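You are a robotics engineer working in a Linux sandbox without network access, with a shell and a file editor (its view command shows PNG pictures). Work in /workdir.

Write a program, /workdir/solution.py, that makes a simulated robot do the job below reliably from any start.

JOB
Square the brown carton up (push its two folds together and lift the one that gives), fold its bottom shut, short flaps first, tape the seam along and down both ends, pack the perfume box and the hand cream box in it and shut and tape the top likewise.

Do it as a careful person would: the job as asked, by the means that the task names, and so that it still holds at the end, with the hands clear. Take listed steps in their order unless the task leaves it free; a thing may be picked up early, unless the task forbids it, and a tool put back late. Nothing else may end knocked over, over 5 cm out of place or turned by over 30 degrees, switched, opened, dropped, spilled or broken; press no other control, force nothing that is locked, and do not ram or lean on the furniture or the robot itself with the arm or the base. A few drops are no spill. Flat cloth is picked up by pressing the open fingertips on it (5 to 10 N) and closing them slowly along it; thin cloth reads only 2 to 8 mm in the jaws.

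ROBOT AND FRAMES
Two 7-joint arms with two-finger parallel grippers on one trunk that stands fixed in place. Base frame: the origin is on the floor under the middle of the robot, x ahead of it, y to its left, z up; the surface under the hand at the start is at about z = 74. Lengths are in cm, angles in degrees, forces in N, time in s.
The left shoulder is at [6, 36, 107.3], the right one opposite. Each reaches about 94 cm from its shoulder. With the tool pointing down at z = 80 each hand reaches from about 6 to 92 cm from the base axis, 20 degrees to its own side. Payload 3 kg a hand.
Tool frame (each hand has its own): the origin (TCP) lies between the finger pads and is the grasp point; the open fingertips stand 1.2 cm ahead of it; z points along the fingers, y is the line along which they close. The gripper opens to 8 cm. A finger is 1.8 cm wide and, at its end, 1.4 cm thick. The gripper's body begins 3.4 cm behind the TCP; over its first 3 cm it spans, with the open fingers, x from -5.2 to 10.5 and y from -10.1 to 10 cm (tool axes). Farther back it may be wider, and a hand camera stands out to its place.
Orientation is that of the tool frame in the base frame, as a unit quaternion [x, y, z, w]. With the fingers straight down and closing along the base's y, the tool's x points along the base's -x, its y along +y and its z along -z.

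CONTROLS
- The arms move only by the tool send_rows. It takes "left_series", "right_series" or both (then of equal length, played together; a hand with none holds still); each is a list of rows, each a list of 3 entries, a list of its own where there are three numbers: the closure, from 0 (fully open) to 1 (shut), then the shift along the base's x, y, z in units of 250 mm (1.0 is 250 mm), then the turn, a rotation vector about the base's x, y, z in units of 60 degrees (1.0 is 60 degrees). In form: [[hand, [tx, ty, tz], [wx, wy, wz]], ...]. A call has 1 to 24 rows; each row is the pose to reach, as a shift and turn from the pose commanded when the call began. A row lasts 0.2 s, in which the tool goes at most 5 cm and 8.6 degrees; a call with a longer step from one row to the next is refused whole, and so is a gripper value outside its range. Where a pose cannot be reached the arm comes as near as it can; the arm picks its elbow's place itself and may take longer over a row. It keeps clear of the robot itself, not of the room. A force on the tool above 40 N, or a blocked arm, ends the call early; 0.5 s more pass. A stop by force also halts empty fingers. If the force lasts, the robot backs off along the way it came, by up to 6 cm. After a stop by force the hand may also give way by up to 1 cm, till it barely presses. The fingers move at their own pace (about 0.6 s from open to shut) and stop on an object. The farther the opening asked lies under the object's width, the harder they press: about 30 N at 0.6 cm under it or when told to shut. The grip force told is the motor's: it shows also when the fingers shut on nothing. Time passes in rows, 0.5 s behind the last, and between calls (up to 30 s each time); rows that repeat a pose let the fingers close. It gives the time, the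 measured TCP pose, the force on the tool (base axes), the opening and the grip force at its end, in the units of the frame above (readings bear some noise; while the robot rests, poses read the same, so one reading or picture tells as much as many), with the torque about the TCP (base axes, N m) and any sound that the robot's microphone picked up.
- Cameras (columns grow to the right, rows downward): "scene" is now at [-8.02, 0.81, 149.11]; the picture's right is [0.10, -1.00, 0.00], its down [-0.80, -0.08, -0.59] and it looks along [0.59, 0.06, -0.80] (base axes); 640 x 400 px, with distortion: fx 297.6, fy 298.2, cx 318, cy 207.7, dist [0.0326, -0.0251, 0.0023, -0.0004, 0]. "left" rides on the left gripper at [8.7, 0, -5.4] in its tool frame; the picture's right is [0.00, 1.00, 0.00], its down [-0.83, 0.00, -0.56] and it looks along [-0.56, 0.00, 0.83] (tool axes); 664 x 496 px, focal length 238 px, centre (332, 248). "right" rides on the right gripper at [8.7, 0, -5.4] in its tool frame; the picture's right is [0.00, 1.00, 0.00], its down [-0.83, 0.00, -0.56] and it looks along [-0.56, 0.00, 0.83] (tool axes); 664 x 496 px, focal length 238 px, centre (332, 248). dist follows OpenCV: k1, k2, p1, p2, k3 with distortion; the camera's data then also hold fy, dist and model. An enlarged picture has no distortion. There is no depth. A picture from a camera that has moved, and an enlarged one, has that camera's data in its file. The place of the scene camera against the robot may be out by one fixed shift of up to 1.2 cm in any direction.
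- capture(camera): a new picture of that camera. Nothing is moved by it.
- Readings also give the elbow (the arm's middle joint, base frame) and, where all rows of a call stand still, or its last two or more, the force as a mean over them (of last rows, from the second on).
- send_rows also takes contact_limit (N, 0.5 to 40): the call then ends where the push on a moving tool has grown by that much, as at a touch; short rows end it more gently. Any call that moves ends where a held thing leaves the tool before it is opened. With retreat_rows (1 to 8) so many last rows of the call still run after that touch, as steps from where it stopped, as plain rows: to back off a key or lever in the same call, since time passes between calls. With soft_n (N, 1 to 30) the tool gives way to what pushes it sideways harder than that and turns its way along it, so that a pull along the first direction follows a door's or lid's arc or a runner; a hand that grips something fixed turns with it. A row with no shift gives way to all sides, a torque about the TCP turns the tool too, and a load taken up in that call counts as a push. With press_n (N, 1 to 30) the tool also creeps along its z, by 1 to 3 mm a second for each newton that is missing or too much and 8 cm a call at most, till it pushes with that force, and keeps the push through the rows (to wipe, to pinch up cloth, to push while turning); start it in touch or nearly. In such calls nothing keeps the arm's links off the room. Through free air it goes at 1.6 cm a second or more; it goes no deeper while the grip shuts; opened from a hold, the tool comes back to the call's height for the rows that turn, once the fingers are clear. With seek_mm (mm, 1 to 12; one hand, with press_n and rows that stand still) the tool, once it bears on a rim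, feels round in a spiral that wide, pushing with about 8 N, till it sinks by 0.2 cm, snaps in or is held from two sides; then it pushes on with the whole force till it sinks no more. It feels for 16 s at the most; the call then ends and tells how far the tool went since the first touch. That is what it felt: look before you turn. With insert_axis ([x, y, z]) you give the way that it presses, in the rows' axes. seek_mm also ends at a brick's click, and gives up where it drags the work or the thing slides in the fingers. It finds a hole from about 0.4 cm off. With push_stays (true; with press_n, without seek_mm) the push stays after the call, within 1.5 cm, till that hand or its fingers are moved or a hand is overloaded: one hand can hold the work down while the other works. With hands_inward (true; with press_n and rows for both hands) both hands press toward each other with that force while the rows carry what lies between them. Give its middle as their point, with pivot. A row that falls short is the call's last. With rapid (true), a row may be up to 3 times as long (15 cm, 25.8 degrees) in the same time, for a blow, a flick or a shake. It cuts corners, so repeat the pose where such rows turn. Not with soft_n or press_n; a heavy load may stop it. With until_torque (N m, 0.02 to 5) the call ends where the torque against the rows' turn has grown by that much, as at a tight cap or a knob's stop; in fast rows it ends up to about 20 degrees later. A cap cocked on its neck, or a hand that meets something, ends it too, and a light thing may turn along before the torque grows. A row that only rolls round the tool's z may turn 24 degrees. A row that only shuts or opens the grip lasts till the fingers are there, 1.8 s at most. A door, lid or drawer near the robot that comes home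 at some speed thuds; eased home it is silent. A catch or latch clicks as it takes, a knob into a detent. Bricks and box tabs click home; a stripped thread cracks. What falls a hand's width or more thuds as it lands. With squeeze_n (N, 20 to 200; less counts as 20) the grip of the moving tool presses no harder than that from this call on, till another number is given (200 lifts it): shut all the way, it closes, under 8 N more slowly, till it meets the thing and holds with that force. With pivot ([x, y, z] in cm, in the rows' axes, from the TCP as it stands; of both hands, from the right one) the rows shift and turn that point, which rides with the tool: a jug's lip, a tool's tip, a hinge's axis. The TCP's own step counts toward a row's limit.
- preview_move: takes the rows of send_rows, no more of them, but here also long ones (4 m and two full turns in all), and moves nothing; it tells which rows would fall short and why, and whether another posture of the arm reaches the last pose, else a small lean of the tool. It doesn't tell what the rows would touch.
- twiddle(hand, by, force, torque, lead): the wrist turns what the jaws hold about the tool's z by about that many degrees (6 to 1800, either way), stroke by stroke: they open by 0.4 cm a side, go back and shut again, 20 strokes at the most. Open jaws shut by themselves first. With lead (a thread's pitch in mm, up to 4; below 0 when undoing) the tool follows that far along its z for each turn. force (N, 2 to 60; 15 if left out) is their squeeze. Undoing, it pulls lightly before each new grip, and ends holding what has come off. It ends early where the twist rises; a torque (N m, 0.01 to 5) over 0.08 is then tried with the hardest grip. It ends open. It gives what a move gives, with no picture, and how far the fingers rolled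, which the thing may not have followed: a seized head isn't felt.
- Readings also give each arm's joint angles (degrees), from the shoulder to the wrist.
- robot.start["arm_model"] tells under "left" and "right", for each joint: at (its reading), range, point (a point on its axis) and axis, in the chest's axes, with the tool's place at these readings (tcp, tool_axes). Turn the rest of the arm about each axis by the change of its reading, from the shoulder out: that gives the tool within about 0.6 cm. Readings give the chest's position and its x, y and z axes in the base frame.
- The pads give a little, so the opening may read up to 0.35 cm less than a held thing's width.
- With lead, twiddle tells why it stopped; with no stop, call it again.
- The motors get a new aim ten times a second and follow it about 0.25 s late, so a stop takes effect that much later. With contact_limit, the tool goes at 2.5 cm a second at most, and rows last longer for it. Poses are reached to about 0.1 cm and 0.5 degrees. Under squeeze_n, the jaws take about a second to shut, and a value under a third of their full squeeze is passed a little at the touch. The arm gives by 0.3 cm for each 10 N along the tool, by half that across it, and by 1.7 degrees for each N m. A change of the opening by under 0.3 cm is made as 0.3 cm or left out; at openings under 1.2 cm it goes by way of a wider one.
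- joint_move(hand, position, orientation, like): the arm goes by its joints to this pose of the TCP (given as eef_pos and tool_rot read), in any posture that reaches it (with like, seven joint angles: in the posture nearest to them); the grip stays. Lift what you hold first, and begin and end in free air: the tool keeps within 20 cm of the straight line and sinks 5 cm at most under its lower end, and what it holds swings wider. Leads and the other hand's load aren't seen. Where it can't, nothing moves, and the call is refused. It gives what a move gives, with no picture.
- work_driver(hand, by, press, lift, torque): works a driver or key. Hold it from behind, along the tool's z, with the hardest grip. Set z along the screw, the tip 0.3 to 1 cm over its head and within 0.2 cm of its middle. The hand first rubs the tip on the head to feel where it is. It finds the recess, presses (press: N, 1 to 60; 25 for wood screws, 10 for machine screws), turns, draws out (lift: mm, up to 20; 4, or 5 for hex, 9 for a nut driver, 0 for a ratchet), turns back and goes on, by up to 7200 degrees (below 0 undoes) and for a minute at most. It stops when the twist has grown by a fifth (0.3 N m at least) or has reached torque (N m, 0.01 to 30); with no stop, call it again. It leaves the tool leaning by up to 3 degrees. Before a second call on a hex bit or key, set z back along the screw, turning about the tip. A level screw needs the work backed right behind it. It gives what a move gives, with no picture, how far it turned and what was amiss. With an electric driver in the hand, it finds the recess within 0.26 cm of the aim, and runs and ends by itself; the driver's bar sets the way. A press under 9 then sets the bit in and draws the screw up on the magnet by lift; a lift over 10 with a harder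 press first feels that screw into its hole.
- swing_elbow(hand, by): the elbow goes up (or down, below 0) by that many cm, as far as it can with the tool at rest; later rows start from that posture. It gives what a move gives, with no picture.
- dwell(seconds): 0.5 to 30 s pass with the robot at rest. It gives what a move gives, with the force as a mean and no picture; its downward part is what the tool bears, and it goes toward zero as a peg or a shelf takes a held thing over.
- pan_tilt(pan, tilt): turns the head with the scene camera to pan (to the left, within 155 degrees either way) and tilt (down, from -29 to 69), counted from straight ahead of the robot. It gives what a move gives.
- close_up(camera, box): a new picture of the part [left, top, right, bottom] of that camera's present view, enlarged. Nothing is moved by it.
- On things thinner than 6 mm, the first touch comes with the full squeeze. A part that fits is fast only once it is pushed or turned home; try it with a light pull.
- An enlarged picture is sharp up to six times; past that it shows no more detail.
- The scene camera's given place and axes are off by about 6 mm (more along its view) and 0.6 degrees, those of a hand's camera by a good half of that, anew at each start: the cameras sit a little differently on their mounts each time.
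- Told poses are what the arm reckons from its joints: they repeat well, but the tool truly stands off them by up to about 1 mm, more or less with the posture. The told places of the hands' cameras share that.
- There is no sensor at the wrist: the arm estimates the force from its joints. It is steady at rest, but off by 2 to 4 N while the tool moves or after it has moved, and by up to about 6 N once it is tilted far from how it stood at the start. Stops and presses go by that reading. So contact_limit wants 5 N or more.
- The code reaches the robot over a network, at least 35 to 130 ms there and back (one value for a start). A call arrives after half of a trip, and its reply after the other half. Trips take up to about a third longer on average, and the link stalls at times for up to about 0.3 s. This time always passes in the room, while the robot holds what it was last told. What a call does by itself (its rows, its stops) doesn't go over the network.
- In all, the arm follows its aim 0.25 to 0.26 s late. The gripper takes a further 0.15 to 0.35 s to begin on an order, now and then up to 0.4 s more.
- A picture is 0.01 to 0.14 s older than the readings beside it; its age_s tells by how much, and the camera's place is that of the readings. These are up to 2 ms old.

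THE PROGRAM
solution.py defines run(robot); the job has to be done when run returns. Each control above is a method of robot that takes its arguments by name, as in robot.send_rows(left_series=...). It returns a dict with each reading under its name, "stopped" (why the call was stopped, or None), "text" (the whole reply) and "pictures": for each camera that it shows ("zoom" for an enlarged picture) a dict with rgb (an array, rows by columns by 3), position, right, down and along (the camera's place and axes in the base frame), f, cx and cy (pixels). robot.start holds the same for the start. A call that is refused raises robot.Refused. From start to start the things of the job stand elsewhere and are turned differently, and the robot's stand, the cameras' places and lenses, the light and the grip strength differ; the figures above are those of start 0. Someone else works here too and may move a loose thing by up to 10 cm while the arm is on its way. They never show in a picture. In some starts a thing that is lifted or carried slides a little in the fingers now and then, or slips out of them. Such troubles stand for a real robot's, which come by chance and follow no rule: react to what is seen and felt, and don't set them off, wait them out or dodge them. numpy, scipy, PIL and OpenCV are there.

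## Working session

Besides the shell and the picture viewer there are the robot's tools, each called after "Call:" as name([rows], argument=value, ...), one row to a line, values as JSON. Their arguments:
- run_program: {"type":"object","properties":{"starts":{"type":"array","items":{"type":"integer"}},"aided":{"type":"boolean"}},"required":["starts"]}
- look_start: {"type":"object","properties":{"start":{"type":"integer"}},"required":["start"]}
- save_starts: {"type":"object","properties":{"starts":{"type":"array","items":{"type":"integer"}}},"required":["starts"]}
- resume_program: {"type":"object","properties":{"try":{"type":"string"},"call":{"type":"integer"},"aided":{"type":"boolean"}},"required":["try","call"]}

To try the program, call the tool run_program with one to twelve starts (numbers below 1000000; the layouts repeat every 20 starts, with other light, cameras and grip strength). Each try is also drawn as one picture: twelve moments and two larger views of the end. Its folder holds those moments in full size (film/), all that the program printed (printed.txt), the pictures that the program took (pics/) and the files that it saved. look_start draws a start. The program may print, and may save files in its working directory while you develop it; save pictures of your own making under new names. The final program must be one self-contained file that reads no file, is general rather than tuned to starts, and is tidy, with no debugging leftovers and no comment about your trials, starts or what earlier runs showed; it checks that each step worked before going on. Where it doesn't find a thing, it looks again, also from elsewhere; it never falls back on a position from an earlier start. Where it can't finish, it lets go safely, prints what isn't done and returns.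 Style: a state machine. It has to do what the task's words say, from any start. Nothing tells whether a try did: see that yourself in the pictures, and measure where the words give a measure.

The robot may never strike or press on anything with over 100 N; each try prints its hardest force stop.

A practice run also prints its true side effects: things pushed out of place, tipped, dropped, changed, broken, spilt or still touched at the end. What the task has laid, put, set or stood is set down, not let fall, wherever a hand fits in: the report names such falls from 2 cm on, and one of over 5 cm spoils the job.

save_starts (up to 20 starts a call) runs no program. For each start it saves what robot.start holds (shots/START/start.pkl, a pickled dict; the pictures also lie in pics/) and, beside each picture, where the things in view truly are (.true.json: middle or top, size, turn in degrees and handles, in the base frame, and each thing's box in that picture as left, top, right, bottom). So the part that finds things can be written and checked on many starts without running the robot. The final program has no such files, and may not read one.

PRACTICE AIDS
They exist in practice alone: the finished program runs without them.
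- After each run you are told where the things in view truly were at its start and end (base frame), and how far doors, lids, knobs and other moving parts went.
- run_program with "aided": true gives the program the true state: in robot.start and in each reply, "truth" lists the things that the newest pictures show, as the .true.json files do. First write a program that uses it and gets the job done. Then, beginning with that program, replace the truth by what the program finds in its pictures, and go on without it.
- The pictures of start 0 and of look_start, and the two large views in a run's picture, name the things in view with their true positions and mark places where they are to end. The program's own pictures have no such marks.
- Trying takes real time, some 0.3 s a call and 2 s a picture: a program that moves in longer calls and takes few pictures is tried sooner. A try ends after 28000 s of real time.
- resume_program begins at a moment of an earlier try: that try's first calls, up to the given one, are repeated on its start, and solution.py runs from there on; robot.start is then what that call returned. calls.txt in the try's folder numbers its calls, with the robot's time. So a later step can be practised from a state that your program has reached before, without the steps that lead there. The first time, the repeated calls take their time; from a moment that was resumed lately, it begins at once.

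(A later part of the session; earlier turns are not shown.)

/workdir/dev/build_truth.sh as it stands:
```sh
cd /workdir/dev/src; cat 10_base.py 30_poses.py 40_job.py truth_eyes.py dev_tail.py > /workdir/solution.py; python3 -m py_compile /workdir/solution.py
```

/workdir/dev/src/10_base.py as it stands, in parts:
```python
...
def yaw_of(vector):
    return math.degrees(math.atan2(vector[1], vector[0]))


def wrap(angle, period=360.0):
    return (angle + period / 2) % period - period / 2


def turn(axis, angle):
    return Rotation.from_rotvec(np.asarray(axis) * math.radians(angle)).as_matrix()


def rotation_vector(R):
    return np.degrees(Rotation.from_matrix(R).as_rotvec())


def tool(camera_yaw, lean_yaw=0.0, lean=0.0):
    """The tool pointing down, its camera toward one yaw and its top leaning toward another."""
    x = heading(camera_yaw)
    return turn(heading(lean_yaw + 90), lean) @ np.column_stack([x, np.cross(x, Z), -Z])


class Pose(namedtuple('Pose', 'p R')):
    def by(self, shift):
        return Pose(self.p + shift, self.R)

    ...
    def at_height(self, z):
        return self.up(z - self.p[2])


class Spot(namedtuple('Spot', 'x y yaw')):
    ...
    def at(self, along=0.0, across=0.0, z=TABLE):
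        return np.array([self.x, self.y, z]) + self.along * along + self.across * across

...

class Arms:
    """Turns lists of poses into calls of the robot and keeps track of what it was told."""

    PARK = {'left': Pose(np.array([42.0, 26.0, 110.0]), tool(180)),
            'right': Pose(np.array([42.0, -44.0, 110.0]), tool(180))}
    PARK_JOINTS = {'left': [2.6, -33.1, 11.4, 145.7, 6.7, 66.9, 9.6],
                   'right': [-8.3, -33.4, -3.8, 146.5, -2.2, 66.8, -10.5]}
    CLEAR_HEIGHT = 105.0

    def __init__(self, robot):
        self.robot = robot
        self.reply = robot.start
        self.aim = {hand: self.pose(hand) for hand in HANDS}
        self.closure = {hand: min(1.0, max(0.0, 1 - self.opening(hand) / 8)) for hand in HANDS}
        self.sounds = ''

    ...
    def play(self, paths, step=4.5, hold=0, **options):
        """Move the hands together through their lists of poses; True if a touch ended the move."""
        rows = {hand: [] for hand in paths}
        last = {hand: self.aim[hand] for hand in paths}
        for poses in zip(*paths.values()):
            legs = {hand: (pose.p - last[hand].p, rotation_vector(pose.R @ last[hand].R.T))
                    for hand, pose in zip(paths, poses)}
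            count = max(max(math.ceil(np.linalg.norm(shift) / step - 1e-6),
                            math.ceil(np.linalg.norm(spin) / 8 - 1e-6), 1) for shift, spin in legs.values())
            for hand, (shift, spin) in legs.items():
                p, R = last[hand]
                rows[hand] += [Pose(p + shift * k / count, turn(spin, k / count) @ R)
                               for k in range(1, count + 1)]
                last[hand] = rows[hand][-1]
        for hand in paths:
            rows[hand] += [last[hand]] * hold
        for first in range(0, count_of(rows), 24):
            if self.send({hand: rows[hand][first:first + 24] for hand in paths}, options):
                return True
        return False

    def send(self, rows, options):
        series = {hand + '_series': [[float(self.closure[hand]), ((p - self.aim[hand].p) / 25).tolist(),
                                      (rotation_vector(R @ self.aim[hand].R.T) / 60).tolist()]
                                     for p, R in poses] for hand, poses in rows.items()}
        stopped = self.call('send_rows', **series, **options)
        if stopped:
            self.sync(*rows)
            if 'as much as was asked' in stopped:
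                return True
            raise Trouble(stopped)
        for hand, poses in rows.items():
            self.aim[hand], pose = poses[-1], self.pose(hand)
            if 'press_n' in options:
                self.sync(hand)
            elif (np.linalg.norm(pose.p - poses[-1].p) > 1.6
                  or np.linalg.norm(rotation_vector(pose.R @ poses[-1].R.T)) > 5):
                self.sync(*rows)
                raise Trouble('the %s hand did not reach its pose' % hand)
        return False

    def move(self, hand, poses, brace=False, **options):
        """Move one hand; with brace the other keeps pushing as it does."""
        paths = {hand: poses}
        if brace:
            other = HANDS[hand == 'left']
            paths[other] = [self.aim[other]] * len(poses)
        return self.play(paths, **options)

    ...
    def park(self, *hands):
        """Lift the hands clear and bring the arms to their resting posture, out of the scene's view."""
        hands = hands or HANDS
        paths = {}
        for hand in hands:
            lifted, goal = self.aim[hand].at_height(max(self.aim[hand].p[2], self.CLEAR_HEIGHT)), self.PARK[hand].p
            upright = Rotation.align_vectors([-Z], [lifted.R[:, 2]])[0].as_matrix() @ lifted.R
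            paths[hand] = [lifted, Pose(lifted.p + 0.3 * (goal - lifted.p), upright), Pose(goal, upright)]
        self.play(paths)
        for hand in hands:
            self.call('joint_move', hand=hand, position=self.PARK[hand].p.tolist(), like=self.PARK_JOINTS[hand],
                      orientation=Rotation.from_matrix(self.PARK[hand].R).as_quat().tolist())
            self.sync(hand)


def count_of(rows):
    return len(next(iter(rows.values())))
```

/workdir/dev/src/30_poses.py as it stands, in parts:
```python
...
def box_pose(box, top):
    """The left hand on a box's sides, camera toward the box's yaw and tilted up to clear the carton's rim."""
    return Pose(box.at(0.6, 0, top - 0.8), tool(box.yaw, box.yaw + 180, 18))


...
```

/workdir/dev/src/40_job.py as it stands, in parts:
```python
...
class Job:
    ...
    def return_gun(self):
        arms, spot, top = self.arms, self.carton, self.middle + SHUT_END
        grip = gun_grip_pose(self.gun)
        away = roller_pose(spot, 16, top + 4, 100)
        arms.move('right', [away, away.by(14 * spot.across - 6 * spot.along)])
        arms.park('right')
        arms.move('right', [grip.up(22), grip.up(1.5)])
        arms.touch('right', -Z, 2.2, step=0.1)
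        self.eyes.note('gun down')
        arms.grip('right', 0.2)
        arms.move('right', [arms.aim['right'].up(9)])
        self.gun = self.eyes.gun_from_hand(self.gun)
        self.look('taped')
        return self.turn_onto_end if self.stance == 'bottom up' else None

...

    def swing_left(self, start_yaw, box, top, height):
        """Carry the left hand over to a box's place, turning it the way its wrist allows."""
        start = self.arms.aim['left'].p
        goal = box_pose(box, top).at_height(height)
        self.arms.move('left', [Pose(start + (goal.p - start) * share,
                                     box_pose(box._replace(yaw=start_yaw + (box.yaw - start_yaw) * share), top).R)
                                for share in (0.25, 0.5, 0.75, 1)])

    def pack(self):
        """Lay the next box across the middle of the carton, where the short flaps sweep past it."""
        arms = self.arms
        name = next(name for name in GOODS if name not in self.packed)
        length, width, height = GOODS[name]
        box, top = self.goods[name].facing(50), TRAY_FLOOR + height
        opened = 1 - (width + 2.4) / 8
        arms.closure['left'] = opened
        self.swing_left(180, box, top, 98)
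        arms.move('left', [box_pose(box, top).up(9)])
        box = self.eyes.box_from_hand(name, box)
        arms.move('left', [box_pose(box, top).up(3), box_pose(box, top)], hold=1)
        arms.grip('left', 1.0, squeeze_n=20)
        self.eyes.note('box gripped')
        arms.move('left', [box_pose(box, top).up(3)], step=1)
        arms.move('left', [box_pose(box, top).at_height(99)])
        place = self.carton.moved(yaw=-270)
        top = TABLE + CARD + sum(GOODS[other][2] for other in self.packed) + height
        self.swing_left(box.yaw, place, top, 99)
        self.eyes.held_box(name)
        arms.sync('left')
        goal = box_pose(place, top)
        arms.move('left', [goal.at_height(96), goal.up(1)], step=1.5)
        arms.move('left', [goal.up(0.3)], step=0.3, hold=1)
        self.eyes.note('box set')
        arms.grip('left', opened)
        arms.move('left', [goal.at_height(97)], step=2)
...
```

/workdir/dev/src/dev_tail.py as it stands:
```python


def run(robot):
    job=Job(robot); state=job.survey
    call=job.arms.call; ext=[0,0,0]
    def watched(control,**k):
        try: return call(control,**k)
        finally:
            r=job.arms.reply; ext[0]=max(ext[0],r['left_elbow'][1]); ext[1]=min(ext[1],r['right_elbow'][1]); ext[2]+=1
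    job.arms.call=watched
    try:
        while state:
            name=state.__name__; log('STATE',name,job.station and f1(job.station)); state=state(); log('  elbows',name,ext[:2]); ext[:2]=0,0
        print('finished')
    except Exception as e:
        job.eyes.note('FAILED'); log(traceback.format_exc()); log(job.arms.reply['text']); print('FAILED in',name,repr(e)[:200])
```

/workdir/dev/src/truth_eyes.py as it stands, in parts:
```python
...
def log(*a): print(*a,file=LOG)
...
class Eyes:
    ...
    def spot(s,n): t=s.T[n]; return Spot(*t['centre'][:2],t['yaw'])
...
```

```bash
cd /workdir && python3 - <<'E'
p='dev/src/10_base.py'; s=open(p).read()
a=s.index("        rows = {hand: [] for hand in paths}\n"); b=s.index("    def send(self")
s=s[:a]+'''        rows = {hand: [self.aim[hand]] for hand in paths}
        for poses in zip(*paths.values()):
            legs = {hand: Leg(hand, rows[hand][-1], pose) for hand, pose in zip(paths, poses)}
            count = max(leg.rows_needed(step) for leg in legs.values())
            for hand, leg in legs.items():
                rows[hand] += [leg.pose(k / count) for k in range(1, count + 1)]
        rows = {hand: poses[1:] + poses[-1:] * hold for hand, poses in rows.items()}
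        for first in range(0, max(map(len, rows.values())), 24):
            if self.send({hand: rows[hand][first:first + 24] for hand in paths}, options):
                return True
        return False

'''+s[b:]
s=s.replace('''

def count_of(rows):
    return len(next(iter(rows.values())))
''','')
s=s.replace('''class Arms:
''','''class Leg:
    """The straight way between two poses; a wide swivel goes the way round that the wrist allows."""

    MIDDLE_YAW = {'left': 110, 'right': 230}

    def __init__(self, hand, start, end):
        first, last = (wrap(yaw_of(pose.R[:, 0]) - self.MIDDLE_YAW[hand]) for pose in (start, end))
        pointing_down = max(start.R[2, 2], end.R[2, 2]) < -0.7
        self.start, self.shift = start, end.p - start.p
        self.swivel = last - first if pointing_down and abs(last - first) > 120 else 0.0
        self.spin = rotation_vector(turn(Z, -self.swivel) @ end.R @ start.R.T)

    def rows_needed(self, step):
        return max(1, math.ceil(np.linalg.norm(self.shift) / step - 1e-6),
                   math.ceil((abs(self.swivel) + np.linalg.norm(self.spin)) / 8 - 1e-6))

    def pose(self, share):
        return Pose(self.start.p + self.shift * share,
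                    turn(Z, self.swivel * share) @ turn(self.spin, share) @ self.start.R)


class Arms:
''')
open(p,'w').write(s)
p='dev/src/40_job.py'; s=open(p).read()
a=s.index("    def swing_left("); b=s.index("    def pack(self)")
s=s[:a]+s[b:]
s=s.replace("self.swing_left(180, box, top, 98)","arms.move('left', [box_pose(box, top).at_height(98)])")
s=s.replace("self.swing_left(box.yaw, place, top, 99)","arms.move('left', [box_pose(place, top).at_height(99)])")
open(p,'w').write(s)
E
bash dev/build_truth.sh
cat > dev/lg.sh <<'E'
#!/bin/bash
# usage: lg.sh RUN START [from-pattern] 
f=$(ls -d /workdir/runs/$1_start$2)/log.txt
grep "^  elbows" $f | awk '{printf "%s %s%s ",$2,$3,$4}'; echo
sed -n "/${3:-STATE}/,\$p" $f | grep -v "parked\|^  elbows\|^    \|^  File\|^chest\|^head\|allow a turn\|torque\|gripper_force\|tool_rot\|^$\|Traceback" | cut -c1-${W:-280}
E
chmod +x dev/lg.sh
```

```text
(no output)
```

Call:
run_program(starts=[3], aided=true)

```text
start 3: the program ran to its end; ended at 158 s after 61 calls; force stops 0; side effects: none; picture: runs/051_start3/film.png
truly, at the start (base frame, cm): brown carton middle [45.5, -8.5, 74.2], turned -90.0 degrees; perfume box middle [49.5, 28.8, 76.4], turned -154.0 degrees; brown carton inside top [41.2, -8.5, 81.8], turned -90.0 degrees; hand cream box middle [55.3, 18.2, 76.2], turned -149.0 degrees; brown carton back top flap middle [54.1, -23.5, 75.1], turned to 0.0 degrees (shut 90.0, open 0.0); wooden tray middle [52.4, 23.5, 74.6], turned -61.0 degrees; brown carton back wall middle [45.5, -23.5, 75.1], turned to 178.0 degrees (shut 90.0, open 0.0); brown carton front top flap middle [54.1, -8.5, 74.2], turned to 0.0 degrees (shut 90.0, open 0.0); brown carton left top flap middle [53.7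, -5.0, 74.8], turned to 0.0 degrees (shut 90.0, open 0.0); brown carton left wall middle [45.5, -5.0, 74.8], turned to 2.0 degrees (shut 90.0, open 0.0); carton leaflet middle [85.5, -16.0, 87.3], turned -90.0 degrees; brown carton back bottom flap middle [36.8, -23.5, 75.1], turned to 0.0 degrees (shut 90.0, open 0.0); brown carton front bottom flap middle [36.8, -8.5, 74.2], turned to 0.0 degrees (shut 90.0, open 0.0); brown carton left bottom flap middle [37.2, -5.0, 74.8], turned to 0.0 degrees (shut 90.0, open 0.0); red tape gun middle [47.6, -47.0, 76.9], turned 0.0 degrees
truly, at the end (base frame, cm): brown carton middle [50.1, -2.0, 86.4], turned -155.0 degrees; perfume box middle [49.5, 28.8, 76.4], turned -154.0 degrees; hand cream box middle [55.3, 18.2, 76.2], turned -149.0 degrees; brown carton front bottom flap middle [51.3, -4.6, 93.7], turned to 50.3 degrees (shut 90.0, open 0.0); red tape gun middle [47.6, -47.0, 76.9], turned 0.0 degrees; brown carton back bottom flap middle [55.1, -13.4, 93.6], turned to 50.4 degrees (shut 90.0, open 0.0); brown carton right bottom flap middle [46.5, -12.2, 90.5], turned to 94.5 degrees (shut 90.0, open 0.0); brown carton right wall middle [43.1, -13.7, 86.4], turned to 88.7 degrees (shut 90.0, open 0.0); brown carton back wall middle [56.3, -16.0, 86.4], turned to 91.3 degrees (shut 90.0, open 0.0); wooden tray middle [52.4, 23.5, 74.6], turned -61.0 degrees; brown carton left bottom flap middle [59.9, -5.8, 90.6], turned to 93.2 degrees (shut 90.0, open 0.0); brown carton front top flap middle [50.1, -2.0, 77.8], turned to 0.7 degrees (shut 90.0, open 0.0); brown carton left wall middle [63.3, -4.3, 86.4], turned to 88.7 degrees (shut 90.0, open 0.0); brown carton right top flap middle [43.1, -13.7, 78.2], turned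 to 0.0 degrees (shut 90.0, open 0.0); brown carton back top flap middle [56.3, -16.0, 77.8], turned to 0.3 degrees (shut 90.0, open 0.0)
truly, parts that move: brown carton back top flap turns from 90 (shut) to 0 (open) degrees: 0 at the start, 0 to 0.4 on the way, 0.3 at the end; brown carton back wall turns from 90 (shut) to 0 (open) degrees: 178 at the start, 45 to 178 on the way, 91.3 at the end; brown carton front top flap turns from 90 (shut) to 0 (open) degrees: 0 at the start, 0 to 0.9 on the way, 0.7 at the end; brown carton left top flap turns from 90 (shut) to 0 (open) degrees: 0 at the start, 0 to 0 on the way, 0 at the end; brown carton left wall turns from 90 (shut) to 0 (open) degrees: 2 at the start, 2 to 135 on the way, 88.7 at the end; brown carton back bottom flap turns from 90 (shut) to 0 (open) degrees: 0 at the start, 0 to 90.5 on the way, 50.4 at the end; brown carton front bottom flap turns from 90 (shut) to 0 (open) degrees: 0 at the start, 0 to 90.5 on the way, 50.3 at the end; brown carton left bottom flap turns from 90 (shut) to 0 (open) degrees: 0 at the start, 0 to 155.5 on the way, 93.2 at the end
FAILED in fold_long_flaps Trouble('stopped in row 11 (left hand): the arm was blocked (forearm on something outside); the commanded pose is now the measured one')
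```

```bash
cd /workdir && dev/lg.sh 051 3 "STATE take_gun" | head -60
```

```text
survey [37.19,-37.4] place_flat [25.39,-33.71] place_flat [0,0] square [34.9,-37.71] stand_up [34.99,-41.7] fold_short_flaps [37.12,-35.2] 
```

```bash
cd /workdir && dev/lg.sh 051 3 "STATE fold_long" | head -60; grep -n "def flap_yaw" -A28 dev/steps.py; grep -h "joint angles\|elbow" runs/035*/printed.txt | head
```

```text
survey [37.19,-37.4] place_flat [25.39,-33.71] place_flat [0,0] square [34.9,-37.71] stand_up [34.99,-41.7] fold_short_flaps [37.12,-35.2] 
STATE fold_long_flaps [53.0 -9.0 245.0]
   t=146 swivelled l [49.7 -1.8 97.6] e[0.0 0.1 0.0] F[-3.0 3.5 0.6] w7.96 J[-31,16,70,135,-11,17,-20] | r [56.4 -16.3 97.6] e[0.0 -0.2 0.0] F[2.3 -3.2 0.7] w8.00 J[-5,9,20,124,27,55,-117]
   t=152 long shut l [51.6 -5.8 92.8] e[0.2 -0.2 0.6] F[3.1 -4.1 11.8] w7.94 J[-7,25,47,128,-24,13,-10] | r [54.5 -12.2 92.8] e[-0.1 0.2 0.6] F[-2.3 5.3 17.6] w7.98 J[-1,13,22,126,28,47,-115]
   t=158 FAILED l [42.9 22.6 109.5] e[0.0 0.0 0.0] F[-1.3 0.3 -1.3] w7.96 J[-102,46,132,142,-35,75,-16] | r [43.5 -41.0 109.4] e[0.0 0.0 0.0] F[-0.6 0.2 0.7] w8.00 J[-12,-32,4,146,3,65,-125]
<run_path>.Trouble: stopped in row 11 (left hand): the arm was blocked (forearm on something outside); the commanded pose is now the measured one
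time: 158.1
left_eef_pos: [42.85, 22.59, 109.5]
left_wrist_force: [-1.3, 0.3, -1.3]
left_grip_width: 7.96
left_joint angles: [-102.0, 46.0, 131.5, 141.8, -34.6, 75.3, -15.5]
left_elbow: [8.09, 55.82, 133.2]
right_eef_pos: [43.51, -41.02, 109.38]
right_wrist_force: [-0.6, 0.2, 0.7]
right_grip_width: 8.0
right_joint angles: [-12.4, -31.6, 4.3, 146.1, 3.0, 65.1, -125.2]
right_elbow: [-3.19, -33.41, 138.5]
the left forearm leant on something, up to 75 N
hardest press of base, trunk or arm so far: 49 N
stops so far: 1
stopped in row 11 (left hand): the arm was blocked (forearm on something outside); the commanded pose is now the measured one
98:def flap_yaw(b,c0,a0,c,a,zl,start=0):
99-    c0=np.array(c0); c=np.array(c)
100-    def go(ws,**kw): return play(b,{'left':[long_hand(x[0],x[1],zl,-1,*x[2:]) for x in ws],'right':[long_hand(x[0],x[1],zl,1,*x[2:]) for x in ws]},**kw)
101-    go([(c0,a0,start,12,3),(c0,a0,start,5.5,2),(c0,a0,start,5.5,0),(c0,a0,12,5.3,0)]); J(b)
102-    go([(c0+(c-c0)*f,a0+(a-a0)*f,12,5.3,0) for f in np.linspace(0,1,13)],hold=1); st(b,'yawed','left','right'); shot(b,[*c,zl],20,'yawed'); cartpose(b); J(b)
103-    return go
104-def spread_hand(c,a,zl,s,th,r,off=0,tilt=15):
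105-    e,w=yawv(a); o=s*w; R=rot(np.cross(Z,o),tilt)@frame(-Z,np.cross(-Z,o)); t=math.radians(th)
106-    d=o*math.sin(t)+Z*math.cos(t); n=-o*math.cos(t)+Z*math.sin(t)
107-    E=[R@np.array([x,0,1.1]) for x in(-0.85,0.85)]; m=(E[0]+E[1])/2; sup=min(x@n for x in E)
108-    return (np.array([*c,zl])+o*7.68+d*(r-m@d)+n*(0.18+off-sup),R,0)
109-def spread(b,c,a,zl,end=92):
110-    def go(ws,**kw): return play(b,{'left':[spread_hand(c,a,zl,-1,*x) for x in ws],'right':[spread_hand(c,a,zl,1,*x) for x in ws]},**kw)
111-    go([(0,11,1),(0,5.5,1)]); J(b); go([(t,5.5) for t in np.linspace(0,end,16)],hold=3); st(b,'spread','left','right'); shot(b,[*c,zl],22,'spread')
112-    go([(t,5.5,0.2) for t in np.linspace(end,35,5)]+[(20,12,0)]); shot(b,[*c,zl],22,'let go'); cartpose(b); J(b)
113-def box_hand(ctr,cam,tilt=18,shift=0.6):
114-    d,w=yawv(cam); R=rot(w,-tilt)@vert(cam); return np.array(ctr)+d*shift,R
115-def pack(b,name,c,a,floor,cam0):
116-    t=b.truth[name]; L,Wd,Hh=t['size']; cam=(t['yaw']+40)%180-40; top=t['centre'][2]+Hh/2; g=1-(Wd+2.2)/8
117-    p,R=box_hand([*t['centre'][:2],top-0.8],cam); p0=b.cmd['left'][0]
118-    play(b,{'left':[(p0+(p+Z*21-p0)*f,box_hand([0,0,0],cam0+(cam-cam0)*f)[1],g) for f in(.25,.5,.75,1)]+[(p+Z*4,R,g),(p,R,g)]}); J(b)
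119-    play(b,{'left':[(p,R,1)]},hold=6,squeeze_n=20); st(b,'gripped','left'); print(b.last['left_gripper_force'])
120-    q,Q=box_hand([*c,floor+Hh-0.8+0.3],a+90); cam1=a+90-360
121-    mid=[(p+(q-p)*f+Z*21,box_hand([0,0,0],cam+(cam1-cam)*f)[1]) for f in(0,.25,.5,.75,1)]
122-    play(b,{'left':[(p+Z*3,R)]+mid}); J(b); st(b,'over','left')
123-    play(b,{'left':[(q+Z*12,Q),(q+Z*0.6,Q)]},step=1.5,hold=2); st(b,'low','left')
124-    play(b,{'left':[(q,Q)]},step=0.3,hold=2); st(b,'set','left'); J(b); shot(b,[*c,82],20,'set'); cartpose(b)
125-    play(b,{'left':[(q,Q,g)]},hold=4); play(b,{'left':[(q+Z*12,Q),(q+Z*21,Q)]},step=2); zoom(b,'left',[*c,78],14); print(b.truth[name]); cartpose(b)
126-    shot(b,[52,10,80],35)
```

```bash
cd /workdir && python3 - <<'E'
p='dev/src/10_base.py'; s=open(p).read()
s=s.replace("Pose(lifted.p + 0.3 * (goal - lifted.p), upright), Pose(goal, upright)]","Pose(lifted.p + 0.2 * (goal - lifted.p), upright)]")
s=s.replace("CLEAR_HEIGHT = 105.0","CLEAR_HEIGHT = 107.0")
open(p,'w').write(s)
p='dev/src/40_job.py'; s=open(p).read()
s=s.replace("""        arms.move('right', [away, away.by(14 * spot.across - 6 * spot.along)])
        arms.park('right')
""","""        aside = Pose(spot.at(0, 30, top + 20), turn(Z, -30) @ tool(180))
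        arms.move('right', [away, away.by(14 * spot.across - 6 * spot.along), aside])
        arms.park('right')
""")
open(p,'w').write(s)
E
bash dev/build_truth.sh
```

```text
(no output)
```

Call:
run_program(starts=[3], aided=true)

```text
start 3: the program ran to its end; ended at 96 s after 41 calls; force stops 0; side effects: none; picture: runs/052_start3/film.png
truly, at the start (base frame, cm): brown carton middle [45.5, -8.5, 74.2], turned -90.0 degrees; perfume box middle [49.5, 28.8, 76.4], turned -154.0 degrees; brown carton inside top [41.2, -8.5, 81.8], turned -90.0 degrees; hand cream box middle [55.3, 18.2, 76.2], turned -149.0 degrees; brown carton back top flap middle [54.1, -23.5, 75.1], turned to 0.0 degrees (shut 90.0, open 0.0); wooden tray middle [52.4, 23.5, 74.6], turned -61.0 degrees; brown carton back wall middle [45.5, -23.5, 75.1], turned to 178.0 degrees (shut 90.0, open 0.0); brown carton front top flap middle [54.1, -8.5, 74.2], turned to 0.0 degrees (shut 90.0, open 0.0); brown carton left top flap middle [53.7, -5.0, 74.8], turned to 0.0 degrees (shut 90.0, open 0.0); brown carton left wall middle [45.5, -5.0, 74.8], turned to 2.0 degrees (shut 90.0, open 0.0); carton leaflet middle [85.5, -16.0, 87.3], turned -90.0 degrees; brown carton back bottom flap middle [36.8, -23.5, 75.1], turned to 0.0 degrees (shut 90.0, open 0.0); brown carton front bottom flap middle [36.8, -8.5, 74.2], turned to 0.0 degrees (shut 90.0, open 0.0); brown carton left bottom flap middle [37.2, -5.0, 74.8], turned to 0.0 degrees (shut 90.0, open 0.0); red tape gun middle [47.6, -47.0, 76.9], turned 0.0 degrees
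truly, at the end (base frame, cm): brown carton middle [46.1, -5.9, 86.4], turned -115.0 degrees; perfume box middle [49.5, 28.8, 76.4], turned -154.0 degrees; brown carton inside top [53.1, -9.2, 90.6], turned -115.0 degrees; hand cream box middle [55.3, 18.2, 76.2], turned -149.0 degrees; brown carton left bottom flap middle [57.8, 1.0, 94.6], turned to 0.0 degrees (shut 90.0, open 0.0); brown carton right bottom flap middle [48.4, -19.3, 94.6], turned to 0.0 degrees (shut 90.0, open 0.0); brown carton left wall middle [57.8, 1.0, 86.4], turned to 90.3 degrees (shut 90.0, open 0.0); brown carton right wall middle [48.4, -19.3, 86.4], turned to 90.3 degrees (shut 90.0, open 0.0); brown carton back bottom flap middle [60.1, -12.3, 95.0], turned to 0.2 degrees (shut 90.0, open 0.0); brown carton front bottom flap middle [46.1, -5.9, 95.0], turned to 0.0 degrees (shut 90.0, open 0.0); brown carton back wall middle [60.1, -12.3, 86.4], turned to 89.7 degrees (shut 90.0, open 0.0); brown carton left top flap middle [57.8, 1.0, 78.2], turned to -0.0 degrees (shut 90.0, open 0.0); brown carton right top flap middle [48.4, -19.3, 78.2], turned to 0.0 degrees (shut 90.0, open 0.0); brown carton back top flap middle [60.1, -12.3, 77.8], turned to 0.1 degrees (shut 90.0, open 0.0); brown carton front top flap middle [46.1, -5.9, 77.8], turned to 0.0 degrees (shut 90.0, open 0.0); red tape gun middle [47.6, -47.0, 76.9], turned 0.0 degrees
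truly, parts that move: brown carton back top flap turns from 90 (shut) to 0 (open) degrees: 0 at the start, 0 to 0.1 on the way, 0.1 at the end; brown carton back wall turns from 90 (shut) to 0 (open) degrees: 178 at the start, 45 to 178 on the way, 89.7 at the end; brown carton front top flap turns from 90 (shut) to 0 (open) degrees: 0 at the start, 0 to 0 on the way, 0 at the end; brown carton left top flap turns from 90 (shut) to 0 (open) degrees: 0 at the start, 0 to 0 on the way, -0 at the end; brown carton left wall turns from 90 (shut) to 0 (open) degrees: 2 at the start, 2 to 135 on the way, 90.3 at the end; brown carton back bottom flap turns from 90 (shut) to 0 (open) degrees: 0 at the start, 0 to 0.2 on the way, 0.2 at the end; brown carton front bottom flap turns from 90 (shut) to 0 (open) degrees: 0 at the start, 0 to 0 on the way, 0 at the end; brown carton left bottom flap turns from 90 (shut) to 0 (open) degrees: 0 at the start, 0 to 0 on the way, 0 at the end
FAILED in stand_up Trouble('the left hand did not reach its pose')
```

```bash
cd /workdir && dev/lg.sh 052 3 "STATE take_gun" | head -70
```

```text
survey [35.01,-35.11] place_flat [25.47,-33.71] place_flat [0,0] square [35.01,-37.29] 
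```

```bash
cd /workdir && dev/lg.sh 052 3 "STATE stand_up" | head -70
```

```text
survey [35.01,-35.11] place_flat [25.47,-33.71] place_flat [0,0] square [35.01,-37.29] 
STATE stand_up [53.0 -9.0 245.0]
   t=81 beside l [44.2 -2.6 84.6] e[0.0 -0.1 -0.0] F[-1.6 1.4 -0.2] w3.00 J[20,30,8,136,118,74,-20] | r [44.1 -32.8 84.7] e[-0.0 0.0 0.0] F[0.0 0.9 -1.4] w3.00 J[-9,30,-15,138,72,96,-21]
   t=83 pinched l [44.3 -5.0 84.6] e[0.1 0.3 -0.0] F[-1.7 9.3 3.5] w3.02 J[22,31,10,134,121,71,-19] | r [44.2 -30.4 84.7] e[0.0 -0.4 0.0] F[0.5 -8.9 -2.4] w3.00 J[-7,29,-14,140,74,93,-20]
   t=88 turned l [60.9 1.4 88.4] e[0.2 0.4 -0.0] F[0.9 7.2 1.8] w3.00 J[12,54,1,85,74,98,100] | r [50.2 -21.6 88.3] e[-0.1 -0.3 -0.0] F[-2.6 -6.8 -2.7] w3.00 J[0,22,-6,145,102,86,73]
   t=96 FAILED l [60.6 8.0 107.3] e[0.0 0.0 0.0] F[-3.0 0.3 1.0] w3.00 J[40,19,-27,98,46,84,118] | r [47.5 -27.9 107.2] e[0.0 0.0 0.0] F[-0.1 -0.5 -0.8] w3.00 J[-84,-68,60,148,90,112,119]
<run_path>.Trouble: the left hand did not reach its pose
time: 96.0
left_eef_pos: [60.64, 7.99, 107.32]
left_wrist_force: [-3.0, 0.3, 1.0]
left_grip_width: 3.0
left_joint angles: [39.5, 19.0, -27.1, 97.8, 45.9, 83.7, 118.5]
left_elbow: [21.71, 27.89, 134.78]
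right_eef_pos: [47.55, -27.9, 107.23]
right_wrist_force: [-0.1, -0.5, -0.8]
right_grip_width: 3.0
right_joint angles: [-83.7, -68.0, 59.6, 148.1, 90.3, 112.5, 118.9]
right_elbow: [10.0, -7.71, 123.0]
right hand out of reach, approached as far as the arm can: row 8 (row 8: joint 7 at its end (1 is at the shoulder); short by 0.2 cm and 5.0 degrees)
```

```bash
cd /workdir && python3 - <<'E'
p='dev/src/10_base.py'; s=open(p).read()
s=s.replace("""            upright = Rotation.align_vectors([-Z], [lifted.R[:, 2]])[0].as_matrix() @ lifted.R
            paths[hand] = [lifted, Pose(lifted.p + 0.2 * (goal - lifted.p), upright)]
""","""            paths[hand] = [lifted, lifted.by(0.2 * (goal - lifted.p))]
""")
s=s.replace("""        for hand, poses in rows.items():
            self.aim[hand], pose = poses[-1], self.pose(hand)
""","""        for hand, poses in rows.items():
            self.aim[hand], pose = poses[-1], self.pose(hand)
""")
open(p,'w').write(s)
E
bash dev/build_truth.sh
```

```text
(no output)
```

Call:
run_program(starts=[3], aided=true)

```text
start 3: the program ran to its end; ended at 439 s after 183 calls; force stops 1, the hardest at 65 N; side effects: parcel back top is still touched; parcel front top is still touched; picture: runs/053_start3/film.png
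truly, at the start (base frame, cm): brown carton middle [45.5, -8.5, 74.2], turned -90.0 degrees; perfume box middle [49.5, 28.8, 76.4], turned -154.0 degrees; brown carton inside top [41.2, -8.5, 81.8], turned -90.0 degrees; hand cream box middle [55.3, 18.2, 76.2], turned -149.0 degrees; brown carton back top flap middle [54.1, -23.5, 75.1], turned to 0.0 degrees (shut 90.0, open 0.0); wooden tray middle [52.4, 23.5, 74.6], turned -61.0 degrees; brown carton back wall middle [45.5, -23.5, 75.1], turned to 178.0 degrees (shut 90.0, open 0.0); brown carton front top flap middle [54.1, -8.5, 74.2], turned to 0.0 degrees (shut 90.0, open 0.0); brown carton left top flap middle [53.7, -5.0, 74.8], turned to 0.0 degrees (shut 90.0, open 0.0); brown carton left wall middle [45.5, -5.0, 74.8], turned to 2.0 degrees (shut 90.0, open 0.0); carton leaflet middle [85.5, -16.0, 87.3], turned -90.0 degrees; brown carton back bottom flap middle [36.8, -23.5, 75.1], turned to 0.0 degrees (shut 90.0, open 0.0); brown carton front bottom flap middle [36.8, -8.5, 74.2], turned to 0.0 degrees (shut 90.0, open 0.0); brown carton left bottom flap middle [37.2, -5.0, 74.8], turned to 0.0 degrees (shut 90.0, open 0.0); red tape gun middle [47.6, -47.0, 76.9], turned 0.0 degrees
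truly, at the end (base frame, cm): brown carton middle [46.1, -6.1, 79.0], turned 65.0 degrees; perfume box middle [53.2, -9.1, 76.3], turned 154.0 degrees; hand cream box middle [53.1, -9.2, 79.9], turned 155.0 degrees; brown carton back top flap middle [62.8, -13.7, 86.2], turned to -52.0 degrees (shut 90.0, open 0.0); brown carton front top flap middle [43.3, -4.8, 86.1], turned to -53.0 degrees (shut 90.0, open 0.0); brown carton back wall middle [60.1, -12.5, 79.0], turned to 91.1 degrees (shut 90.0, open 0.0); brown carton right top flap middle [56.3, -2.6, 83.2], turned to 93.9 degrees (shut 90.0, open 0.0); brown carton left top flap middle [49.9, -15.9, 83.2], turned to 92.7 degrees (shut 90.0, open 0.0); brown carton front bottom flap middle [49.5, -7.7, 74.2], turned to 90.4 degrees (shut 90.0, open 0.0); brown carton back bottom flap middle [56.6, -10.8, 74.2], turned to 90.4 degrees (shut 90.0, open 0.0); carton leaflet middle [85.5, -16.0, 87.3], turned -90.0 degrees; brown carton right wall middle [57.9, 0.8, 79.0], turned to 88.9 degrees (shut 90.0, open 0.0); brown carton left wall middle [48.3, -19.4, 79.0], turned to 88.9 degrees (shut 90.0, open 0.0); brown carton right bottom flap middle [56.3, -2.6, 74.7], turned to 92.3 degrees (shut 90.0, open 0.0); brown carton left bottom flap middle [49.9, -15.9, 74.6], turned to 91.3 degrees (shut 90.0, open 0.0); wooden tray middle [52.4, 23.5, 74.6], turned -62.0 degrees
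truly, parts that move: brown carton back top flap turns from 90 (shut) to 0 (open) degrees: 0 at the start, -94.5 to 11.7 on the way, -52 at the end; brown carton back wall turns from 90 (shut) to 0 (open) degrees: 178 at the start, 45.2 to 178 on the way, 91.1 at the end; brown carton front top flap turns from 90 (shut) to 0 (open) degrees: 0 at the start, -94.8 to 11.5 on the way, -53 at the end; brown carton left top flap turns from 90 (shut) to 0 (open) degrees: 0 at the start, 0 to 154.6 on the way, 92.7 at the end; brown carton left wall turns from 90 (shut) to 0 (open) degrees: 2 at the start, 2 to 134.8 on the way, 88.9 at the end; brown carton back bottom flap turns from 90 (shut) to 0 (open) degrees: 0 at the start, 0 to 90.6 on the way, 90.4 at the end; brown carton front bottom flap turns from 90 (shut) to 0 (open) degrees: 0 at the start, 0 to 90.5 on the way, 90.4 at the end; brown carton left bottom flap turns from 90 (shut) to 0 (open) degrees: 0 at the start, 0 to 155.9 on the way, 91.3 at the end
FAILED in fold_long_flaps Trouble('stopped in row 12 (left hand): the force on the tool passed its limit at 65 N (the readings are from after the stop); the commanded pose is now the measured one')
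```

```bash
cd /workdir && dev/lg.sh 053 3 "STATE take_gun" | head -70
```

```text
survey [35.09,-35.2] place_flat [25.38,-33.72] place_flat [0,0] square [34.9,-37.79] stand_up [35.1,-41.69] fold_short_flaps [35.11,-35.38] fold_long_flaps [44.71,-35.09] take_gun [34.89,-40.4] tape [34.89,-37.11] return_gun [34.91,-40.29] turn_onto_end [35.2,-38.71] turn_onto_bottom [35.71,-35.6] open_top [43.39,-35.1] pack [37.2,-34.89] pack [34.81,-34.89] fold_short_flaps [34.79,-36.11] 
STATE take_gun [53.0 -9.0 245.0]
gun [47.6 -47.0 0.0] true [47.6 -47.0 0.0] True
   t=164 gun gripped l [42.0 26.0 110.0] e[0.0 0.0 -0.0] F[-1.4 -0.7 -0.0] w7.96 J[3,-33,11,146,7,67,10] | r [41.6 -48.6 76.9] e[0.0 0.0 0.0] F[-0.0 -0.9 2.3] w2.20 J[-13,17,-4,157,10,6,-27]
STATE tape [53.0 -9.0 245.0]
   t=181 free l [46.1 -12.3 92.7] e[0.0 0.0 0.0] F[-3.6 -1.1 15.9] w7.87 J[15,27,40,114,-39,44,78] | r [67.3 -2.3 106.3] e[0.0 0.0 0.0] F[2.5 1.1 -5.7] w2.20 J[-6,46,24,80,69,93,51] | ROLLER -15.16 0.01 -5.49 Ft -2.8 set()
   t=188 far wall l [46.1 -12.3 92.7] e[0.0 -0.0 0.0] F[-4.2 -1.0 17.9] w7.87 J[15,27,40,114,-39,44,78] | r [63.8 -4.0 106.3] e[0.1 0.0 0.0] F[8.0 4.1 -4.7] w2.20 J[-8,38,24,91,70,93,44] | ROLLER -12.01 0.07 -5.47 Ft -9.0 set()
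   t=193 rolled -10.0 1.7 l [46.1 -12.3 92.7] e[0.0 -0.0 0.0] F[-3.8 -1.1 18.0] w7.87 J[15,27,40,114,-39,44,78] | r [62.6 -4.5 113.5] e[0.0 0.0 -0.0] F[1.0 0.8 -5.7] w2.20 J[-10,31,25,93,72,95,51] | ROLLER -9.97 -0.05 1.67 Ft -1.2 {'rip','heard:'}
   t=196 top l [46.1 -12.3 92.7] e[0.0 -0.0 0.0] F[-3.7 -1.1 18.0] w7.87 J[15,27,40,114,-39,44,78] | r [62.6 -4.5 112.9] e[0.0 0.0 0.0] F[0.7 0.3 -1.4] w2.20 J[-10,31,25,94,72,95,51] | ROLLER -9.91 0.01 1.12 Ft -0.8 {'rip','ripheard:','heard:'}
   t=200 rolled -5.0 1.0 l [46.1 -12.3 92.7] e[0.0 -0.0 0.0] F[-3.5 -1.2 17.9] w7.87 J[15,27,40,114,-39,44,78] | r [58.1 -6.6 112.9] e[0.1 0.0 0.1] F[1.9 1.9 2.5] w2.20 J[-14,23,25,105,74,97,46] | ROLLER -5.20 -0.04 1.10 Ft -2.5 {'rip','ripheard:','heard:'}
   t=210 rolled 9.0 0.8 l [36.9 7.8 99.8] e[0.1 0.1 -0.9] F[-2.6 -1.4 1.1] w7.96 J[10,-25,36,154,9,37,38] | r [35.6 -17.1 109.9] e[0.1 0.0 0.1] F[0.4 1.5 1.1] w2.18 J[-22,-12,18,149,69,112,-4] | ROLLER 8.71 -0.05 1.02 Ft -1.0 {'rip','ripheard:','rip,','heard:'}
   t=222 rolled 13.8 -1.9 l [58.6 -6.5 92.6] e[0.0 0.0 0.0] F[-4.3 0.3 17.4] w7.96 J[15,34,28,96,-19,54,50] | r [28.6 -20.4 105.0] e[0.1 0.0 0.0] F[2.6 1.7 -4.2] w2.20 J[-24,-15,14,161,61,112,-22] | ROLLER 13.78 -0.06 -1.94 Ft -3.1 {'rip','ripheard:','rip,','heard:'}
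   t=225 near wall l [58.6 -6.5 92.6] e[0.0 0.0 0.0] F[-4.3 0.3 17.2] w7.96 J[15,34,28,96,-19,54,50] | r [29.1 -20.1 105.0] e[0.0 0.0 0.0] F[-0.2 -0.1 -5.3] w2.20 J[-23,-15,14,160,61,111,-22] | ROLLER 13.18 -0.02 -1.94 Ft 0.2 {'rip','ripheard:','rip,','heard:'}
   t=227 rolled 12.9 -5.5 l [58.6 -6.5 92.6] e[0.0 0.0 0.0] F[-4.0 0.4 17.2] w7.96 J[15,34,28,96,-19,54,50] | r [29.3 -20.1 101.5] e[-0.1 -0.0 0.0] F[-3.3 -0.6 -2.8] w2.20 J[-23,-8,14,160,60,106,-27] | ROLLER 13.12 -0.04 -5.59 Ft 3.2 {'rip','ripheard:','rip,','heard:'}
   t=229 rolled 12.9 -5.5 l [58.6 -6.5 92.6] e[0.0 0.0 0.0] F[-4.3 0.9 17.7] w7.96 J[15,34,28,96,-19,54,50] | r [30.9 -19.3 102.8] e[-0.0 -0.0 0.0] F[-1.5 -1.2 -5.2] w2.20 J[-22,-8,15,157,62,107,-18] | ROLLER 13.08 0.03 -5.62 Ft 1.9 {'rip','ripheard:','rip,','heard:'}
   t=231 rolled 12.9 -5.5 l [58.6 -6.5 92.6] e[0.0 0.0 0.0] F[-3.8 0.9 17.2] w7.96 J[15,34,28,96,-19,54,50] | r [32.2 -18.7 103.7] e[-0.1 -0.0 -0.0] F[-2.3 -1.3 -5.7] w2.21 J[-22,-8,16,156,64,107,-11] | ROLLER 13.19 0.07 -5.63 Ft 2.6 {'snap','heard:'}
STATE return_gun [53.0 -9.0 245.0]
   t=250 gun down l [49.2 13.6 99.5] e[-0.1 0.1 -1.0] F[-0.2 0.3 1.4] w7.96 J[-1,-5,29,136,3,49,25] | r [41.6 -48.6 77.0] e[0.0 0.0 0.0] F[0.1 0.0 -1.5] w2.20 J[-12,17,-4,157,12,6,-29]
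gun [47.6 -47.0 0.0] true [47.6 -46.9 0.0] True
CARTON bottom up taped [53.0 -9.0 205.0] true [52.7 -9.3 205.2] Kbf=91 Ktf=2 Kw=91 fbf=90 lbf=94 lw=89 rbf=95 rw=89 []
STATE turn_onto_end [53.0 -9.0 245.0]
   t=263 beside l [44.4 -0.3 87.3] e[0.0 -0.0 0.0] F[-1.8 1.4 0.7] w2.98 J[26,19,8,148,153,68,-27] | r [54.1 -21.3 87.3] e[0.0 0.0 -0.0] F[2.1 -0.7 -0.5] w2.96 J[-3,37,-2,114,64,95,-5]
   t=266 pinched l [45.4 -2.5 87.2] e[-0.1 0.3 -0.0] F[-6.5 8.1 4.6] w2.98 J[27,21,10,144,155,66,-27] | r [53.1 -19.2 87.3] e[0.2 -0.4 0.0] F[4.6 -7.5 -1.8] w2.98 J[-2,35,-1,117,66,93,-5]
   t=270 turned l [53.5 0.3 90.7] e[0.1 0.4 -0.1] F[-1.5 9.3 -0.2] w2.98 J[12,30,7,122,97,76,88] | r [54.4 -18.1 90.7] e[0.0 -0.4 -0.1] F[0.6 -7.7 -2.4] w2.98 J[0,31,-3,121,76,94,87]
CARTON on end (0, 0) [53.0 -9.0 183.0] true [53.0 -8.9 182.6] Kbf=90 Ktf=1 Kw=91 fbf=90 rw=89 []
STATE turn_onto_bottom [53.0 -9.0 245.0]
   t=287 beside l [48.7 2.5 90.3] e[-0.0 0.0 -0.1] F[-1.6 -0.2 0.1] w2.98 J[33,22,-10,143,132,82,-76] | r [50.0 -20.8 90.4] e[0.1 0.0 0.0] F[0.4 -0.4 -2.1] w2.96 J[18,24,-24,143,100,97,-74]
   t=289 pinched l [48.9 0.0 90.4] e[0.0 0.4 0.1] F[-4.2 12.8 1.3] w2.95 J[35,22,-8,141,134,80,-76] | r [49.8 -18.5 90.4] e[-0.0 -0.4 0.0] F[1.3 -9.9 -1.8] w2.98 J[19,23,-22,144,103,95,-74]
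   t=294 turned l [55.5 1.2 83.8] e[-0.1 0.4 -0.0] F[-6.0 9.5 -0.2] w3.00 J[27,32,-4,126,122,64,21] | r [60.3 -16.7 83.8] e[0.1 -0.4 -0.1] F[4.5 -9.0 -1.3] w2.99 J[18,45,-20,106,80,94,28]
CARTON upright (0, 0) [53.0 -9.0 195.0] true [53.0 -9.0 195.5] Ktf=1 Kw=91 lw=89 [('[49.5 28.8 76.4]', -154.0, 0), ('[55.3 18.2 76.2]', -149.0, 0)]
STATE open_top [53.0 -9.0 245.0]
   t=317 swivelled l [45.7 -5.7 90.2] e[-0.1 -0.0 -0.0] F[-5.1 1.6 1.6] w8.00 J[89,20,-40,137,10,5,19] | r [60.4 -12.3 90.3] e[0.2 -0.0 0.1] F[5.7 -0.8 1.0] w8.00 J[14,29,6,102,16,68,-144]
CARTON upright (0, -47) [53.0 -9.0 245.0] true [53.0 -9.2 244.9] Ktf=-50 ftf=-50 lw=89 rw=89 [('[49.5 28.8 76.4]', -154.0, 0), ('[55.3 18.2 76.2]', -149.0, 0)]
STATE pack [53.0 -9.0 245.0]
perfume box [49.5 28.8 26.0] true [49.5 28.8 26.0]
   t=348 box gripped l [50.0 29.1 77.5] e[-0.0 -0.0 0.0] F[-1.7 -0.9 -0.4] w5.01 J[22,24,-20,141,-87,1,-63] | r [42.0 -44.0 110.0] e[-0.0 -0.0 0.0] F[-0.5 -0.9 0.8] w8.00 J[-9,-33,-3,147,-2,67,-11]
held {'name': 'perfume box', 'centre': [53.0, -9.0, 97.9], 'size': [11.5, 5.0, 3.8], 'yaw': 155.0, 'tilt': 0, 'foot_top_z': [96.0, 99.8]}
   t=353 over l [53.5 -9.3 99.0] e[-0.1 -0.0 0.0] F[-3.2 1.2 -1.7] w5.01 J[33,17,12,114,-17,33,-148] | r [42.0 -44.0 110.0] e[-0.0 -0.0 -0.0] F[1.0 -0.5 0.3] w8.00 J[-9,-33,-3,147,-2,67,-11]
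   t=359 box set l [53.6 -9.2 77.7] e[0.1 0.0 0.0] F[-1.7 0.1 -1.9] w5.01 J[42,41,0,112,-25,11,-139] | r [42.0 -44.0 110.0] e[-0.0 -0.0 -0.0] F[0.5 0.7 1.1] w8.00 J[-9,-33,-3,147,-2,67,-11]
packed {'name': 'perfume box', 'centre': [53.1, -9.0, 76.3], 'size': [11.5, 5.0, 3.8], 'yaw': 155.0, 'tilt': 0, 'foot_top_z': [74.4, 78.3]}
CARTON upright (0, -47) [53.0 -9.0 245.0] true [53.0 -9.2 244.9] Ktf=-50 ftf=-50 lw=89 rw=89 [('[53.1 -9.0 76.3]', 155.0, 0), ('[55.3 18.2 76.2]', -149.0, 0)]
STATE pack [53.0 -9.0 245.0]
hand cream box [55.3 18.2 31.0] true [55.3 18.2 31.0]
   t=382 box gripped l [55.8 18.5 77.1] e[0.0 -0.0 -0.0] F[-1.7 -1.0 1.5] w4.08 J[22,30,-5,131,-57,13,-76] | r [42.0 -44.0 110.0] e[0.0 0.0 0.0] F[0.3 0.6 2.6] w8.00 J[-9,-33,-3,147,-2,67,-11]
held {'name': 'hand cream box', 'centre': [53.0, -8.9, 98.1], 'size': [12.5, 4.2, 3.4], 'yaw': 155.0, 'tilt': 0, 'foot_top_z': [96.3, 99.8]}
   t=388 over l [53.5 -9.2 98.9] e[-0.0 0.1 -0.1] F[-1.0 0.9 0.6] w4.08 J[22,18,23,114,-22,34,-145] | r [42.0 -44.0 110.0] e[0.0 0.0 -0.0] F[-0.3 0.6 1.5] w8.00 J[-9,-33,-3,146,-2,67,-11]
   t=393 box set l [53.5 -9.3 81.1] e[-0.0 -0.1 0.0] F[-1.6 -0.7 1.4] w4.08 J[32,37,10,112,-38,16,-130] | r [42.0 -44.0 110.0] e[0.0 0.0 -0.0] F[-0.4 0.4 0.7] w8.00 J[-9,-33,-3,147,-2,67,-11]
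packed {'name': 'hand cream box', 'centre': [52.9, -9.1, 79.9], 'size': [12.5, 4.2, 3.4], 'yaw': 155.0, 'tilt': 0, 'foot_top_z': [78.2, 81.7]}
CARTON upright (0, -47) [53.0 -9.0 245.0] true [53.0 -9.2 244.9] Ktf=-50 ftf=-50 lw=89 rw=89 [('[53.1 -9.0 76.3]', 155.0, 0), ('[52.9 -9.1 79.9]', 155.0, 0)]
STATE fold_short_flaps [53.0 -9.0 245.0]
   t=417 short over l [58.8 3.4 80.3] e[-0.1 -0.2 0.2] F[-6.4 -2.4 3.6] w8.00 J[14,37,16,111,11,33,-8] | r [47.2 -21.4 80.4] e[0.1 0.2 0.2] F[0.7 1.6 3.4] w8.00 J[4,17,20,149,55,6,-7]
CARTON upright (90, -47) [53.0 -9.0 245.0] true [53.0 -9.1 244.6] Ktf=-50 ftf=-50 ltf=93 lw=89 rtf=94 rw=89 [('[53.1 -8.9 76.3]', 155.0, 0), ('[53.0 -9.0 79.9]', 155.0, 0)]
STATE fold_long_flaps [53.0 -9.0 245.0]
   t=439 FAILED l [39.6 -3.0 89.3] e[0.0 0.0 0.0] F[-5.2 2.5 4.5] w7.98 J[6,12,38,141,-72,15,85] | r [66.5 -15.3 89.4] e[0.0 0.0 0.0] F[4.2 2.4 3.7] w8.00 J[-2,40,22,88,3,73,-140]
<run_path>.Trouble: stopped in row 12 (left hand): the force on the tool passed its limit at 65 N (the readings are from after the stop); the commanded pose is now the measured one
time: 439.2
left_eef_pos: [39.65, -3.01, 89.31]
left_wrist_force: [-5.2, 2.5, 4.5]
left_grip_width: 7.98
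left_joint angles: [5.7, 12.0, 38.4, 141.1, -71.7, 15.3, 84.7]
left_elbow: [18.3, 29.61, 136.9]
right_eef_pos: [66.46, -15.28, 89.43]
right_wrist_force: [4.2, 2.4, 3.7]
right_grip_width: 8.0
right_joint angles: [-2.5, 40.2, 21.6, 87.7, 2.7, 72.9, -139.7]
right_elbow: [32.4, -34.1, 126.52]
stops so far: 1, the hardest at 65 N
stopped in row 12 (left hand): the force on the tool passed its limit at 65 N (the readings are from after the stop); the commanded pose is now the measured one
```

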